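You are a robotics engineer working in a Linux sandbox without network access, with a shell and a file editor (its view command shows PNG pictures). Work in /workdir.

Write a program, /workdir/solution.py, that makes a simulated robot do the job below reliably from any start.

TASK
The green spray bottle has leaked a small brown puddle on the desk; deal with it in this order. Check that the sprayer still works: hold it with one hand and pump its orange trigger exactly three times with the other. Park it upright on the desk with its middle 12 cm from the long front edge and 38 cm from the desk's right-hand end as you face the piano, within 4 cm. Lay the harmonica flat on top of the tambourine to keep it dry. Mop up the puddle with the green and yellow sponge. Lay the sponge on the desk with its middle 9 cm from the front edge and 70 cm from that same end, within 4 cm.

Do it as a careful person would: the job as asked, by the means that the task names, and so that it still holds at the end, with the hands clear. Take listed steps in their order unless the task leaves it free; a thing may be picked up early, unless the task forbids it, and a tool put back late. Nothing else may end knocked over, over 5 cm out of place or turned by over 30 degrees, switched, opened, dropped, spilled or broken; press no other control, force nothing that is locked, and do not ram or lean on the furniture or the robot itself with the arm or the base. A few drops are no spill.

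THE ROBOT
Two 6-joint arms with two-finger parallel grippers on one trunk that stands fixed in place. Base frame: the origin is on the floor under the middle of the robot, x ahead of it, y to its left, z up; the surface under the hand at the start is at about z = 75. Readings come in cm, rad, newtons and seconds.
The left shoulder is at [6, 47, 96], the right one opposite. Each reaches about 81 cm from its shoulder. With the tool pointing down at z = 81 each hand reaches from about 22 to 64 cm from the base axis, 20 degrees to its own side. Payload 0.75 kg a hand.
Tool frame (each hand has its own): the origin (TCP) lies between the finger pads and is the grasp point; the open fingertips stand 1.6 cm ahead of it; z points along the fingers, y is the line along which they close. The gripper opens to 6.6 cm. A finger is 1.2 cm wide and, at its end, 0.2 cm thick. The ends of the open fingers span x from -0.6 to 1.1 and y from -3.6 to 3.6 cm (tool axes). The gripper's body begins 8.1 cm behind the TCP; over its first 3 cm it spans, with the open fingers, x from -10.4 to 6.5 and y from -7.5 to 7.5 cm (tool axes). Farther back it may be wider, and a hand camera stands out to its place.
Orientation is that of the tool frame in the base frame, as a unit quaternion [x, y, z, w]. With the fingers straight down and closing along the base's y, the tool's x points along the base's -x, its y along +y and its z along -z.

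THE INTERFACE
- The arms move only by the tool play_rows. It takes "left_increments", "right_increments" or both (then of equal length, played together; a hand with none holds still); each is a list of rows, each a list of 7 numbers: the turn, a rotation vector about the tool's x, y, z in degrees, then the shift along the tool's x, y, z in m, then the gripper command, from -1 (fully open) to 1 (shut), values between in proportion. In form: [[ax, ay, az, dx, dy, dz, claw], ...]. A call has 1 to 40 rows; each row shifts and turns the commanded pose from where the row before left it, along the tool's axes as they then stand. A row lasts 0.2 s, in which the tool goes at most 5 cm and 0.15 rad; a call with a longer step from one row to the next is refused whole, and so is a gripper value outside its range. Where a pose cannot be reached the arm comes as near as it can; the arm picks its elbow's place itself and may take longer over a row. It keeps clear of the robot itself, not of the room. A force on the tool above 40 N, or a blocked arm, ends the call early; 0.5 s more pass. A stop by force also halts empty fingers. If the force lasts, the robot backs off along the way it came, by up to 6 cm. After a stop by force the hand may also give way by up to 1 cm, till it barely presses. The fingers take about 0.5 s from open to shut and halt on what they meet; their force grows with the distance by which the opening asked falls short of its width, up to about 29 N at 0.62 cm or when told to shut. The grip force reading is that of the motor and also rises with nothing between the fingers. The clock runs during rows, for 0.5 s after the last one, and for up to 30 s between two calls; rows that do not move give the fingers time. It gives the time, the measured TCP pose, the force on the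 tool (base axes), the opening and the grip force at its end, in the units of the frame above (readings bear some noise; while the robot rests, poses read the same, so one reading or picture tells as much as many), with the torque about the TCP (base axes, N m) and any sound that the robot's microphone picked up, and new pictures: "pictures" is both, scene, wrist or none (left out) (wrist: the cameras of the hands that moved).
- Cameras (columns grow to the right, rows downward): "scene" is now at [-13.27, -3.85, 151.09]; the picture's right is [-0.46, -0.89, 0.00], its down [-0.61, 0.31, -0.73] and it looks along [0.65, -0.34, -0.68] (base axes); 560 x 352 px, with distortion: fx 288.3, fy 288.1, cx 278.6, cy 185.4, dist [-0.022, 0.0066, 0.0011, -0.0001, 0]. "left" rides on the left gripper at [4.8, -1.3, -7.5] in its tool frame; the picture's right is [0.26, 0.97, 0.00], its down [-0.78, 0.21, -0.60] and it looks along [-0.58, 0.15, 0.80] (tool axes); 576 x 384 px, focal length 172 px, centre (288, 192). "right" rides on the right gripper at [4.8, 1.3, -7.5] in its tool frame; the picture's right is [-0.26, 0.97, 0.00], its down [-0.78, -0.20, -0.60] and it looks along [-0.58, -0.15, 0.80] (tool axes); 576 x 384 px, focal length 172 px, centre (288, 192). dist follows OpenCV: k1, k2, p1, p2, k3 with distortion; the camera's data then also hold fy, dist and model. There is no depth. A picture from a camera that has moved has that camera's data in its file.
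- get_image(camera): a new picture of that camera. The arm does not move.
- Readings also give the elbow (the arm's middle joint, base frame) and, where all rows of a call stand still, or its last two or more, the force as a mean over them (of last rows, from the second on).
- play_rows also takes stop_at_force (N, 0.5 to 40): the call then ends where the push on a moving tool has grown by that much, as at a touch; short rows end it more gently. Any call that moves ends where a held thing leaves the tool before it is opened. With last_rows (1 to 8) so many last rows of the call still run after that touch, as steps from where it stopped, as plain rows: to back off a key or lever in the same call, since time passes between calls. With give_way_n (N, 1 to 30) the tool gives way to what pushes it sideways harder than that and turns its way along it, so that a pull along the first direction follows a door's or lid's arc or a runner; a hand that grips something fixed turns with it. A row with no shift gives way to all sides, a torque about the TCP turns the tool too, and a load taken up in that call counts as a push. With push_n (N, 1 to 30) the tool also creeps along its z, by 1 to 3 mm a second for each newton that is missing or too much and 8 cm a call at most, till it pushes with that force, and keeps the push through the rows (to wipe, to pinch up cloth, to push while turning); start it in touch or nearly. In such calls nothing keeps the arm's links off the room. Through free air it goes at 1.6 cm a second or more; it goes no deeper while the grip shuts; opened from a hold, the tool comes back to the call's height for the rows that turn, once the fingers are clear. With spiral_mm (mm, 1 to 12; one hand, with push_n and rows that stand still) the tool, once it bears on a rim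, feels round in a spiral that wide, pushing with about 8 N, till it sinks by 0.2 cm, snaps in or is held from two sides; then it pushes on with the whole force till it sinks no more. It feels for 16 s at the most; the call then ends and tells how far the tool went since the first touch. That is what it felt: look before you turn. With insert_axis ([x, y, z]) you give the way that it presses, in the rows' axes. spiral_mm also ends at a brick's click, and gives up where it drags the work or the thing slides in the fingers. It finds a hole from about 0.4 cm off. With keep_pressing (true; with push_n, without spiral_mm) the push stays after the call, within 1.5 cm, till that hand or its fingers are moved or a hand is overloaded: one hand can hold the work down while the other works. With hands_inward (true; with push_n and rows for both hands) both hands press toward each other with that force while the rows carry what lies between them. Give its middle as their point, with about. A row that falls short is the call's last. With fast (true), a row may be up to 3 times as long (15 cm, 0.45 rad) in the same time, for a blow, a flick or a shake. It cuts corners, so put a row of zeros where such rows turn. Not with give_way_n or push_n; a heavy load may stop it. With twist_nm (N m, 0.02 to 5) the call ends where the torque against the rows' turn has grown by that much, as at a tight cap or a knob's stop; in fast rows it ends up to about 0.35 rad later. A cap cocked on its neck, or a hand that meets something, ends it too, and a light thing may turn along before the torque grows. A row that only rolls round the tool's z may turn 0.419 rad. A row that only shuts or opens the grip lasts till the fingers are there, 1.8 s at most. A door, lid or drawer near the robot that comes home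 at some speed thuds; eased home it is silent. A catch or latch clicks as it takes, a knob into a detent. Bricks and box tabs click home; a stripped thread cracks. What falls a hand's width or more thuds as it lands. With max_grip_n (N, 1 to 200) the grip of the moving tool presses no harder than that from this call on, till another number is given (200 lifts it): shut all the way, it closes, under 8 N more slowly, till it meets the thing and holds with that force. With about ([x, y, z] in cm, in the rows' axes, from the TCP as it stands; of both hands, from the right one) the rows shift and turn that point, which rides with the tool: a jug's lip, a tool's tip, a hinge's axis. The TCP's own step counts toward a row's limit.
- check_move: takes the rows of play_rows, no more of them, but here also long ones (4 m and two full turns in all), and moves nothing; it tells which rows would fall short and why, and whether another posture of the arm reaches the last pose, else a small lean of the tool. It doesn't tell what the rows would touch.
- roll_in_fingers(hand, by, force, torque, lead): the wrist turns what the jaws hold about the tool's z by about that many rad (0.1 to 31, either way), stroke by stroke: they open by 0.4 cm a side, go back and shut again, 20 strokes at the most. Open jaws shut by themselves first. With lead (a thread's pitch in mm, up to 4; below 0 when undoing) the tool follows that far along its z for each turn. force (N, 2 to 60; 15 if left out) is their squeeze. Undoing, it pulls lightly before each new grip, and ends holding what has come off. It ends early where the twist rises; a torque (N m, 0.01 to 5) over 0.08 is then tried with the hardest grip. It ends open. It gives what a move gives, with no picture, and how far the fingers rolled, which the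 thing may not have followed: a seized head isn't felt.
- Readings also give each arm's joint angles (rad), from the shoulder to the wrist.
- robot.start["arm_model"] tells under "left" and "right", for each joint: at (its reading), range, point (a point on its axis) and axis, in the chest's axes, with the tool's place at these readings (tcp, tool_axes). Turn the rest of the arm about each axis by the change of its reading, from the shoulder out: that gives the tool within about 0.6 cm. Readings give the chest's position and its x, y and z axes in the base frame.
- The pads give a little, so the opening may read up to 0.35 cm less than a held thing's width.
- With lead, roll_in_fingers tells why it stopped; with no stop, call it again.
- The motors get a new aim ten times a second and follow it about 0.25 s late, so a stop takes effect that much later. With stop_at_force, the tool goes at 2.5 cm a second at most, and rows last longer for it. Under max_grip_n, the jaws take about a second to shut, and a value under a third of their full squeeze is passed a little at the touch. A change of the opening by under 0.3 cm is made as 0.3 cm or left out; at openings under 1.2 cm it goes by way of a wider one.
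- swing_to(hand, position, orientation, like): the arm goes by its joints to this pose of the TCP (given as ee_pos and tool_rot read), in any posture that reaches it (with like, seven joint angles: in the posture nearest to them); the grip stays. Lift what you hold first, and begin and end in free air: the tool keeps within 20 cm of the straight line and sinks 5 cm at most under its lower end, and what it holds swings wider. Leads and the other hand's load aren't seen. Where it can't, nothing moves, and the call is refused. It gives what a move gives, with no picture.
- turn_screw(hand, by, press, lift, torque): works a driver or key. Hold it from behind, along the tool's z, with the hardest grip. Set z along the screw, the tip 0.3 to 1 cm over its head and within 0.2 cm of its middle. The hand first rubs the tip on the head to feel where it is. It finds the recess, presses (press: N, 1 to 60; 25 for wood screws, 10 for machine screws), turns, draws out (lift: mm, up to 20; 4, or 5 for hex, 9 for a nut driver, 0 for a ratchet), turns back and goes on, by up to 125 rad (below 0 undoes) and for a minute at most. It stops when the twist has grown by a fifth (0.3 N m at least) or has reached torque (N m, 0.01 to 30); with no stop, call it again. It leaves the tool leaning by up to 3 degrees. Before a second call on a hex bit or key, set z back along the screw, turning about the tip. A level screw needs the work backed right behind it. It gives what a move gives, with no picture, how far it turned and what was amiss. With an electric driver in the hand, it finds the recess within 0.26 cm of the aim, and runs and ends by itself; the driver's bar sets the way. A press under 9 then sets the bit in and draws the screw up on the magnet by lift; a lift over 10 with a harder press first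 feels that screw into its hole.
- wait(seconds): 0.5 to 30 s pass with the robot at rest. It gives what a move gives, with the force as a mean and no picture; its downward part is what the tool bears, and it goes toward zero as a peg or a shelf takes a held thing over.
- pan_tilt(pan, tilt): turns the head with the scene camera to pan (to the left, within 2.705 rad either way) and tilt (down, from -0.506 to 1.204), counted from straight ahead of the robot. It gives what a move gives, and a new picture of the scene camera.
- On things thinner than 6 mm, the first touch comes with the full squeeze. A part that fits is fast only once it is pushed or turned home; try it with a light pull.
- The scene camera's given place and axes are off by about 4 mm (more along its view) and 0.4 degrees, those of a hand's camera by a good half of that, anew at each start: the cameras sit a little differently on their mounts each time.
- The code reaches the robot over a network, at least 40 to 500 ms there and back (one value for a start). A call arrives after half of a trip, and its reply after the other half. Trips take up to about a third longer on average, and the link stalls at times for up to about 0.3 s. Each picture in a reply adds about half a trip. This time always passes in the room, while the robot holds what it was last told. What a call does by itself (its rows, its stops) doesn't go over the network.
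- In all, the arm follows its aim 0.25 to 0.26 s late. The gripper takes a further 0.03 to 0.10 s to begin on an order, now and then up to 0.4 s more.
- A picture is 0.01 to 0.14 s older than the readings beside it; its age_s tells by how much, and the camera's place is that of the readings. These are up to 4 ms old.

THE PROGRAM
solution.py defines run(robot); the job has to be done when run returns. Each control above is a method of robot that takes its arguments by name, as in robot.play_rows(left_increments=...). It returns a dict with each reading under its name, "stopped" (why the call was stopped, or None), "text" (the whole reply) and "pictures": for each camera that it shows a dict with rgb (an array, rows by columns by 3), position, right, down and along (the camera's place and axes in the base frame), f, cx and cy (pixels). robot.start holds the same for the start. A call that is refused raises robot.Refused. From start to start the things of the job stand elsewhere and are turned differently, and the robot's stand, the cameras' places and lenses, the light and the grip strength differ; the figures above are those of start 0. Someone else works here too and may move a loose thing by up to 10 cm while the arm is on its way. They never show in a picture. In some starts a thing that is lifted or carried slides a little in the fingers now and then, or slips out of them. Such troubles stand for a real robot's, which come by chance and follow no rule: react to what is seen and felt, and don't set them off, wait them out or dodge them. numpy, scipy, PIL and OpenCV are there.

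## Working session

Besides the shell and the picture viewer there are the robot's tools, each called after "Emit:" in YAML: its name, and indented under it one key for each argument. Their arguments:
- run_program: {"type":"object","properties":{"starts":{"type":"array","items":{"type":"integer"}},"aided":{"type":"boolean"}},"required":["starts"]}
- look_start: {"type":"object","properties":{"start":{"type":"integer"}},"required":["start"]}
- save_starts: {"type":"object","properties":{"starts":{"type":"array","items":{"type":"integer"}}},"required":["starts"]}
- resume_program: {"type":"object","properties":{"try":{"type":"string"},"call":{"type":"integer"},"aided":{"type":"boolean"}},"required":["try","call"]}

Start 0 reads:
clock: 0.0
left_ee_pos: [28.16, 6.95, 105.59]
left_tool_rot: [0.0, 1.0, 0.006, -0.003]
left_contact_force: [0.6, -0.5, 0.6]
left_wrist_torque: [-0.01, 0.01, -0.04]
left_width: 6.59
left_gripper_force: 0.1
left_joint angles: [1.066, 0.363, 0.0, 1.086, 0.0, 1.705, 1.065]
left_elbow: [13.9, 32.81, 121.91]
right_ee_pos: [35.53, -22.03, 99.21]
right_tool_rot: [0.0, 1.0, -0.004, -0.004]
right_contact_force: [-0.3, -0.4, -0.2]
right_wrist_torque: [-0.03, -0.05, 0.0]
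right_width: 6.59
right_gripper_force: 0.0
right_joint angles: [0.703, 0.12, 0.0, 1.648, 0.0, 1.386, 0.7]
right_elbow: [13.3, -40.92, 125.09]
chest position: [0.0, -0.0, 95.99]
chest axes: [[1.0, -0.0002, 0.0], [0.0002, 1.0, 0.0], [0.0, 0.0, 1.0]]
head pan, tilt: [-0.478, 0.752]
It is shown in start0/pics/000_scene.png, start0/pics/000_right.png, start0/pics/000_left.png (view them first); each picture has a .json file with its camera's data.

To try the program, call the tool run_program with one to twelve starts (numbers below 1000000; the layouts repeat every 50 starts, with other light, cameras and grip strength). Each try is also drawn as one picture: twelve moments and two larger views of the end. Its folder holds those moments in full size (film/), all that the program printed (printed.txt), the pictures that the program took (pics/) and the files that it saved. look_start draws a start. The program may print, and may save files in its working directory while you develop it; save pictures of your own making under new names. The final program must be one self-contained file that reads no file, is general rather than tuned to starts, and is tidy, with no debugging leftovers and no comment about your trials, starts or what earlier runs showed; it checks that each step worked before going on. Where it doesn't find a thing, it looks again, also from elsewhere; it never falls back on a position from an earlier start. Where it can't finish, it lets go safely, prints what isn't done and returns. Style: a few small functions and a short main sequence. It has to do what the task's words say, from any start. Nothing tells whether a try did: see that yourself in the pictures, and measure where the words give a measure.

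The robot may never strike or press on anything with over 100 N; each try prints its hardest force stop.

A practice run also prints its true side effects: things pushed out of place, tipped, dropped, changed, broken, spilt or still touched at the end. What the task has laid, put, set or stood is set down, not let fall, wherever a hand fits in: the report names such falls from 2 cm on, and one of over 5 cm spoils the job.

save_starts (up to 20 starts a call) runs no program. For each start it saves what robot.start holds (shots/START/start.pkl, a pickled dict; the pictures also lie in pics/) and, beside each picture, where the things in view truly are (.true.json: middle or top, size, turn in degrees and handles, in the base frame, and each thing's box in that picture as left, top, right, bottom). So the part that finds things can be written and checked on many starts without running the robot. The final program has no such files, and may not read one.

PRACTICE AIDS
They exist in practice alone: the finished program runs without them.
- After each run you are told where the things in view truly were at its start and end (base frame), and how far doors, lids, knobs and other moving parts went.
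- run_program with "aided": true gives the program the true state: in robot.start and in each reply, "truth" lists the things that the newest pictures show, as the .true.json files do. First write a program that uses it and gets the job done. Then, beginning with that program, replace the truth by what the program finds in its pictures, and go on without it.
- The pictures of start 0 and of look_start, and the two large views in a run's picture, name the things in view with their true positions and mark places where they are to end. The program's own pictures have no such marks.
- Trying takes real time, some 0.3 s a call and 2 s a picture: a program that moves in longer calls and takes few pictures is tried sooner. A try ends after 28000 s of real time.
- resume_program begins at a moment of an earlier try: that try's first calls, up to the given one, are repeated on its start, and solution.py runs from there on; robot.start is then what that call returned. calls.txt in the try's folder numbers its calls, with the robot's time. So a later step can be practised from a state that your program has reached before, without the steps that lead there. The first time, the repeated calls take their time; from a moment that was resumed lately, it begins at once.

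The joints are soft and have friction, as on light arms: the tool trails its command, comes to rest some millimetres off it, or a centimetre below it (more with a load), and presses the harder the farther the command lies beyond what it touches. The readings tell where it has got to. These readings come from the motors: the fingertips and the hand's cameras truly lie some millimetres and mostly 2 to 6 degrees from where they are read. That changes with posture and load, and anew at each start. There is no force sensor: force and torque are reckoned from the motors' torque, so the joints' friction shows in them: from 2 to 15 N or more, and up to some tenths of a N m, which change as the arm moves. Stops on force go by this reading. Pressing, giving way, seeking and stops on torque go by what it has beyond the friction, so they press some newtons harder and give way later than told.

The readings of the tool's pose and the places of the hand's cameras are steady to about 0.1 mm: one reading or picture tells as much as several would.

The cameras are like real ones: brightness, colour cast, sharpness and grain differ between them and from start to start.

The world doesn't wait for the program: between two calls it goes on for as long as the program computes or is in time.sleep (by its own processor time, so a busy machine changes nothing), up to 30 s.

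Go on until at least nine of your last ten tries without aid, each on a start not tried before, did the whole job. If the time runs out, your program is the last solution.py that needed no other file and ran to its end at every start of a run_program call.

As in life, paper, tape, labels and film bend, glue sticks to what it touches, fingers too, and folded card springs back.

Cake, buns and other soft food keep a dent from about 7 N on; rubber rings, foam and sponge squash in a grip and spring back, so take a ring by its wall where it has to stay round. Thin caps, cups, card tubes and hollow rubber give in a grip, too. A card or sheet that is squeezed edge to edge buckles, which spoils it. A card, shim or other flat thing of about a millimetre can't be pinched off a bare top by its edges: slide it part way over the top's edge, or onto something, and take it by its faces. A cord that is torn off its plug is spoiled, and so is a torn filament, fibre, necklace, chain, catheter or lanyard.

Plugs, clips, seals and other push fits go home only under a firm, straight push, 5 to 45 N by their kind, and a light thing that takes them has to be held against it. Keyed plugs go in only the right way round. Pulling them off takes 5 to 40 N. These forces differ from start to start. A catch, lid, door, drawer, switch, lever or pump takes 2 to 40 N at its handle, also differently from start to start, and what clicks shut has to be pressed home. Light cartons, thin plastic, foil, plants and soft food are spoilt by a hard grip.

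```bash
cd /workdir; ls -laR . | head -50; cat start0/pics/*.json; nproc; free -g; python3 -c "import cv2, numpy, scipy; print(cv2.__version__, numpy.__version__, scipy.__version__)"
```

```text
.:
total 16
drwxr-xr-x  4 agent agent 4096 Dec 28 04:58 .
drwxr-xr-x 22 root  root  4096 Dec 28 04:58 ..
drwxr-xr-x  2 agent agent 4096 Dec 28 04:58 pics
drwxr-xr-x  3 agent agent 4096 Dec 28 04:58 start0

./pics:
total 8
drwxr-xr-x 2 agent agent 4096 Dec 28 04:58 .
drwxr-xr-x 4 agent agent 4096 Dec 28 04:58 ..

./start0:
total 12
drwxr-xr-x 3 agent agent 4096 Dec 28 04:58 .
drwxr-xr-x 4 agent agent 4096 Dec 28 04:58 ..
drwxr-xr-x 2 agent agent 4096 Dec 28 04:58 pics

./start0/pics:
total 912
drwxr-xr-x 2 agent agent   4096 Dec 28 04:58 .
drwxr-xr-x 3 agent agent   4096 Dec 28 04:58 ..
-rw-r--r-- 1 agent agent    195 Jan  1  1970 000_left.json
-rw-r--r-- 1 agent agent 298569 Jan  1  1970 000_left.png
-rw-r--r-- 1 agent agent    198 Jan  1  1970 000_right.json
-rw-r--r-- 1 agent agent 318777 Jan  1  1970 000_right.png
-rw-r--r-- 1 agent agent    273 Jan  1  1970 000_scene.json
-rw-r--r-- 1 agent agent 292314 Jan  1  1970 000_scene.png
{"position": [23.42, 5.67, 113.13], "right": [-0.2551, 0.9669, 0.0125], "down": [0.7792, 0.1979, 0.5947], "along": [0.5725, 0.1614, -0.8039], "f": 171.6, "cx": 288.0, "cy": 192.0, "age_s": 0.046}{"position": [30.86, -20.67, 106.67], "right": [0.2555, 0.9667, -0.0103], "down": [0.781, -0.2002, 0.5915], "along": [0.5698, -0.1593, -0.8062], "f": 171.6, "cx": 288.0, "cy": 192.0, "age_s": 0.029}{"position": [-13.27, -3.85, 151.09], "right": [-0.46, -0.8879, 0.0], "down": [-0.607, 0.3144, -0.7299], "along": [0.6481, -0.3357, -0.6836], "f": 288.3, "cx": 278.6, "cy": 185.4, "fy": 288.1, "dist": [-0.022, 0.0066, 0.0011, -0.0001, 0], "model": "radial", "age_s":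 0.016}2
               total        used        free      shared  buff/cache   available
Mem:               3           0           3           0           0           3
Swap:              0           0           0
4.12.0 2.3.5 1.16.1
```

View /workdir/start0/pics/000_scene.png

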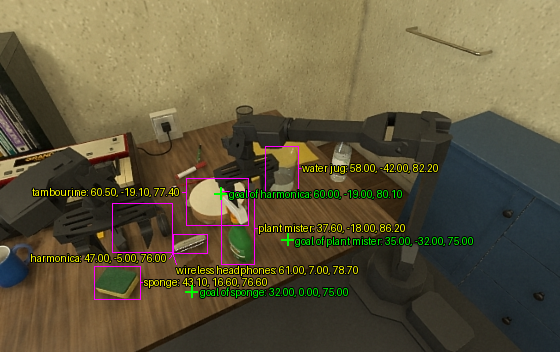

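View /workdir/start0/pics/000_right.png

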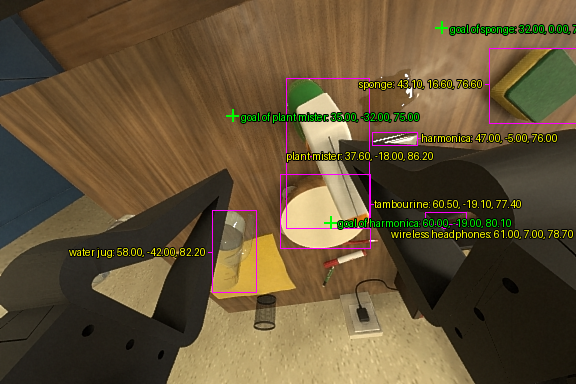

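View /workdir/start0/pics/000_left.png

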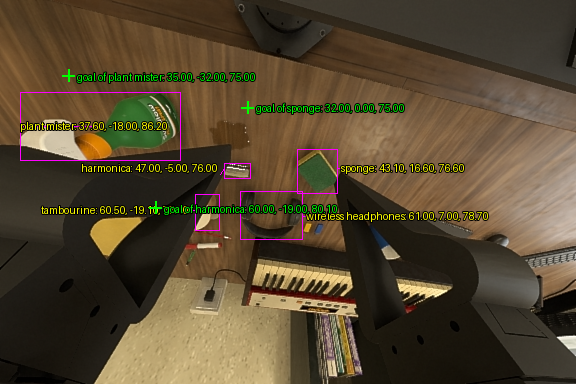

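Emit:
save_starts:
  starts: [0,1,2,3,4,5,6,7,8,9,10,11,12,13,14,15,16,17,18,19]

```text
shots/0: start.pkl, pics/000_scene.true.json, pics/000_right.true.json, pics/000_left.true.json
shots/1: start.pkl, pics/000_scene.true.json, pics/000_right.true.json, pics/000_left.true.json
shots/2: start.pkl, pics/000_scene.true.json, pics/000_right.true.json, pics/000_left.true.json
shots/3: start.pkl, pics/000_scene.true.json, pics/000_right.true.json, pics/000_left.true.json
shots/4: start.pkl, pics/000_scene.true.json, pics/000_right.true.json, pics/000_left.true.json
shots/5: start.pkl, pics/000_scene.true.json, pics/000_right.true.json, pics/000_left.true.json
shots/6: start.pkl, pics/000_scene.true.json, pics/000_right.true.json, pics/000_left.true.json
shots/7: start.pkl, pics/000_scene.true.json, pics/000_right.true.json, pics/000_left.true.json
shots/8: start.pkl, pics/000_scene.true.json, pics/000_right.true.json, pics/000_left.true.json
shots/9: start.pkl, pics/000_scene.true.json, pics/000_right.true.json, pics/000_left.true.json
shots/10: start.pkl, pics/000_scene.true.json, pics/000_right.true.json, pics/000_left.true.json
shots/11: start.pkl, pics/000_scene.true.json, pics/000_right.true.json, pics/000_left.true.json
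shots/12: start.pkl, pics/000_scene.true.json, pics/000_right.true.json, pics/000_left.true.json
shots/13: start.pkl, pics/000_scene.true.json, pics/000_right.true.json, pics/000_left.true.json
shots/14: start.pkl, pics/000_scene.true.json, pics/000_right.true.json, pics/000_left.true.json
shots/15: start.pkl, pics/000_scene.true.json, pics/000_right.true.json, pics/000_left.true.json
shots/16: start.pkl, pics/000_scene.true.json, pics/000_right.true.json, pics/000_left.true.json
shots/17: start.pkl, pics/000_scene.true.json, pics/000_right.true.json, pics/000_left.true.json
shots/18: start.pkl, pics/000_scene.true.json, pics/000_right.true.json, pics/000_left.true.json
shots/19: start.pkl, pics/000_scene.true.json, pics/000_right.true.json, pics/000_left.true.json
```

```bash
cd /workdir; ls shots/0 shots/0/pics; cat shots/0/pics/000_scene.true.json; echo; cat shots/0/pics/000_left.true.json; echo; python3 -c "
import pickle
d=pickle.load(open('shots/0/start.pkl','rb'))
for k,v in d.items():
    if k=='pictures':
        for c,p in v.items(): print(c,{a:(b if a!='rgb' else b.shape) for a,b in p.items()})
    else: print(k,repr(v))
"
```

```text
shots/0:
pics
start.pkl

shots/0/pics:
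000_left.json
000_left.png
000_left.true.json
000_right.json
000_right.png
000_right.true.json
000_scene.json
000_scene.png
000_scene.true.json
{"time_s": 0.0, "things": [{"name": "plant mister", "centre": [37.6, -18.0, 86.2], "size": [9.9, 5.2, 22.5], "yaw": -168.0, "tilt": 0, "foot_top_z": [75.0, 97.5], "box": [221, 191, 254, 264]}, {"name": "desk front strip", "top": [36.5, 45.0, 75.0], "size": [216.0, 23.0], "yaw": -90.0}, {"name": "harmonica", "centre": [47.0, -5.0, 76.0], "size": [10.2, 2.8, 2.1], "yaw": -90.0, "tilt": 0, "foot_top_z": [75.0, 77.1], "box": [173, 234, 207, 253]}, {"name": "tambourine", "centre": [60.5, -19.1, 77.4], "size": [20.6, 20.5, 4.8], "yaw": -90.0, "tilt": 0, "foot_top_z": [75.0, 79.8], "box": [186, 178, 248, 225]}, {"name": "sponge", "centre": [43.1, 16.6, 76.6], "corners": [[48.3, 18.0, 75.3], [43.8, 21.9, 75.3], [37.9, 15.2, 76.7], [42.4, 11.2, 75.3]], "top_z": 78.2, "box": [94, 266, 140, 299]}, {"name": "water jug", "centre": [58.0, -42.0, 82.2], "size": [17.3, 12.0, 14.5], "yaw": 110.0, "tilt": 0, "foot_top_z": [75.0, 89.5], "handles": [[55.2, -34.5, 83.0]], "box": [265, 146, 298, 193]}, {"name": "wireless headphones", "centre": [61.0, 7.0, 78.7], "size": [16.5, 18.3, 7.3], "yaw": -90.0, "tilt": 0, "foot_top_z": [75.0, 82.3], "handles": [[69.5, 7.0, 76.7]], "box": [112, 203, 172, 252]}]}
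{"time_s": 0.0, "things": [{"name": "plant mister", "centre": [37.6, -18.0, 86.2], "size": [9.9, 5.2, 22.5], "yaw": -168.0, "tilt": 0, "foot_top_z": [75.0, 97.5], "box": [20, 92, 180, 160]}, {"name": "desk front strip", "top": [36.5, 45.0, 75.0], "size": [216.0, 23.0], "yaw": -90.0}, {"name": "harmonica", "centre": [47.0, -5.0, 76.0], "size": [10.2, 2.8, 2.1], "yaw": -90.0, "tilt": 0, "foot_top_z": [75.0, 77.1], "box": [224, 163, 250, 178]}, {"name": "tambourine", "centre": [60.5, -19.1, 77.4], "size": [20.6, 20.5, 4.8], "yaw": -90.0, "tilt": 0, "foot_top_z": [75.0, 79.8], "box": [195, 194, 219, 230]}, {"name": "sponge", "centre": [43.1, 16.6, 76.6], "corners": [[48.3, 18.0, 75.3], [43.8, 21.9, 75.3], [37.9, 15.2, 76.7], [42.4, 11.2, 75.3]], "top_z": 78.2, "box": [297, 149, 337, 193]}, {"name": "water jug", "centre": [58.0, -42.0, 82.2], "size": [17.3, 12.0, 14.5], "yaw": 110.0, "tilt": 0, "foot_top_z": [75.0, 89.5], "handles": [[55.2, -34.5, 83.0]]}, {"name": "wireless headphones", "centre": [61.0, 7.0, 78.7], "size": [16.5, 18.3, 7.3], "yaw": -90.0, "tilt": 0, "foot_top_z": [75.0, 82.3], "handles": [[69.5, 7.0, 76.7]], "box": [240, 191, 302, 239]}]}
stopped None
text 'clock: 0.0\nleft_ee_pos: [28.16, 6.95, 105.59]\nleft_tool_rot: [0.0, 1.0, 0.006, -0.003]\nleft_contact_force: [0.6, -0.5, 0.6]\nleft_wrist_torque: [-0.01, 0.01, -0.04]\nleft_width: 6.59\nleft_gripper_force: 0.1\nleft_joint angles: [1.066, 0.363, 0.0, 1.086, 0.0, 1.705, 1.065]\nleft_elbow: [13.9, 32.81, 121.91]\nright_ee_pos: [35.53, -22.03, 99.21]\nright_tool_rot: [0.0, 1.0, -0.004, -0.004]\nright_contact_force: [-0.3, -0.4, -0.2]\nright_wrist_torque: [-0.03, -0.05, 0.0]\nright_width: 6.59\nright_gripper_force: 0.0\nright_joint angles: [0.703, 0.12, 0.0, 1.648, 0.0, 1.386, 0.7]\nright_elbow: [13.3, -40.92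, 125.09]\nchest position: [0.0, -0.0, 95.99]\nchest axes: [[1.0, -0.0002, 0.0], [0.0002, 1.0, 0.0], [0.0, 0.0, 1.0]]\nhead pan, tilt: [-0.478, 0.752]'
clock 0.0
left_ee_pos [28.16, 6.95, 105.59]
left_tool_rot [0.0, 1.0, 0.006, -0.003]
left_contact_force [0.6, -0.5, 0.6]
left_wrist_torque [-0.01, 0.01, -0.04]
left_width 6.59
left_gripper_force 0.1
left_joint angles [1.066, 0.363, 0.0, 1.086, 0.0, 1.705, 1.065]
left_elbow [13.9, 32.81, 121.91]
right_ee_pos [35.53, -22.03, 99.21]
right_tool_rot [0.0, 1.0, -0.004, -0.004]
right_contact_force [-0.3, -0.4, -0.2]
right_wrist_torque [-0.03, -0.05, 0.0]
right_width 6.59
right_gripper_force 0.0
right_joint angles [0.703, 0.12, 0.0, 1.648, 0.0, 1.386, 0.7]
right_elbow [13.3, -40.92, 125.09]
chest position [0.0, -0.0, 95.99]
chest axes [[1.0, -0.0002, 0.0], [0.0002, 1.0, 0.0], [0.0, 0.0, 1.0]]
head pan, tilt [-0.478, 0.752]
scene {'position': array([-13.27,  -3.85, 151.09]), 'right': array([-0.46  , -0.8879,  0.    ]), 'down': array([-0.607 ,  0.3144, -0.7299]), 'along': array([ 0.6481, -0.3357, -0.6836]), 'f': 288.3, 'cx': 278.6, 'cy': 185.4, 'fy': 288.1, 'dist': array([-0.022 ,  0.0066,  0.0011, -0.0001,  0.    ]), 'model': 'radial', 'age_s': 0.016, 'rgb': (352, 560, 3)}
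right {'position': array([ 30.86, -20.67, 106.67]), 'right': array([ 0.2555,  0.9667, -0.0103]), 'down': array([ 0.781 , -0.2002,  0.5915]), 'along': array([ 0.5698, -0.1593, -0.8062]), 'f': 171.6, 'cx': 288.0, 'cy': 192.0, 'age_s': 0.029, 'rgb': (384, 576, 3)}
left {'position': array([ 23.42,   5.67, 113.13]), 'right': array([-0.2551,  0.9669,  0.0125]), 'down': array([0.7792, 0.1979, 0.5947]), 'along': array([ 0.5725,  0.1614, -0.8039]), 'f': 171.6, 'cx': 288.0, 'cy': 192.0, 'age_s': 0.046, 'rgb': (384, 576, 3)}
arm_model {'left': {'at': [1.0657, 0.36355, 0.0, 1.08594, 0.0, 1.70554, 1.06448], 'range': [[-3.05433, 3.05433], [-1.81514, 1.22173], [0.0, 0.0], [0.03491, 3.10669], [-3.05433, 3.05433], [-1.8326, 2.19911], [-3.05433, 3.05433]], 'point': [[6.0, 47.0, -4.81], [6.0, 47.0, 0.0], [6.0, 47.0, 0.0], [13.86, 32.79, 25.92], [23.46, 15.42, 28.34], [28.27, 6.73, 29.55], [28.2, 6.86, 19.08]], 'axis': [[0.0, 0.0, -1.0], [0.8751, 0.4839, 0.0], [0.0, 0.0, 0.0], [0.8751, 0.4839, 0.0], [-0.4804, 0.8687, -0.121], [0.8751, 0.4839, 0.0], [0.0064, -0.0117, 0.9999]], 'slides': [False, False, False, False, False, False, False], 'tcp': [28.15, 6.97, 9.58], 'tool_axes': [[-1.0, 0.0003, 0.0056], [0.0004, 0.9999, 0.0117], [-0.0056, 0.0117, -0.9999]]}, 'right': {'at': [0.7025, 0.12043, 0.0, 1.64794, 0.00035, 1.38544, 0.70075], 'range': [[-3.05433, 3.05433], [-1.81514, 1.22173], [0.0, 0.0], [0.03491, 3.10669], [-3.05433, 3.05433], [-1.8326, 2.19911], [-3.05433, 3.05433]], 'point': [[6.0, -47.0, -4.8], [6.0, -47.0, 0.0], [6.0, -47.0, 0.0], [13.26, -40.85, 29.07], [28.23, -28.18, 25.14], [35.72, -21.84, 23.18], [35.62, -21.92, 12.7]], 'axis': [[0.0, 0.0, 1.0], [-0.6461, 0.7632, 0.0], [0.0, 0.0, 0.0], [-0.6461, 0.7632, 0.0], [0.7484, 0.6336, -0.1964], [-0.6461, 0.7633, 0.0003], [-0.0096, -0.0078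, -0.9999]], 'slides': [False, False, False, False, False, False, False], 'tcp': [35.53, -22.0, 3.2], 'tool_axes': [[-1.0, -0.0009, 0.0088], [-0.001, 1.0, -0.0077], [-0.0088, -0.0078, -0.9999]]}}
```

Emit:
save_starts:
  starts: [20,21,22,23,24,25,26,27,28,29]

```text
shots/20: start.pkl, pics/000_scene.true.json, pics/000_right.true.json, pics/000_left.true.json
shots/21: start.pkl, pics/000_scene.true.json, pics/000_right.true.json, pics/000_left.true.json
shots/22: start.pkl, pics/000_scene.true.json, pics/000_right.true.json, pics/000_left.true.json
shots/23: start.pkl, pics/000_scene.true.json, pics/000_right.true.json, pics/000_left.true.json
shots/24: start.pkl, pics/000_scene.true.json, pics/000_right.true.json, pics/000_left.true.json
shots/25: start.pkl, pics/000_scene.true.json, pics/000_right.true.json, pics/000_left.true.json
shots/26: start.pkl, pics/000_scene.true.json, pics/000_right.true.json, pics/000_left.true.json
shots/27: start.pkl, pics/000_scene.true.json, pics/000_right.true.json, pics/000_left.true.json
shots/28: start.pkl, pics/000_scene.true.json, pics/000_right.true.json, pics/000_left.true.json
shots/29: start.pkl, pics/000_scene.true.json, pics/000_right.true.json, pics/000_left.true.json
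```

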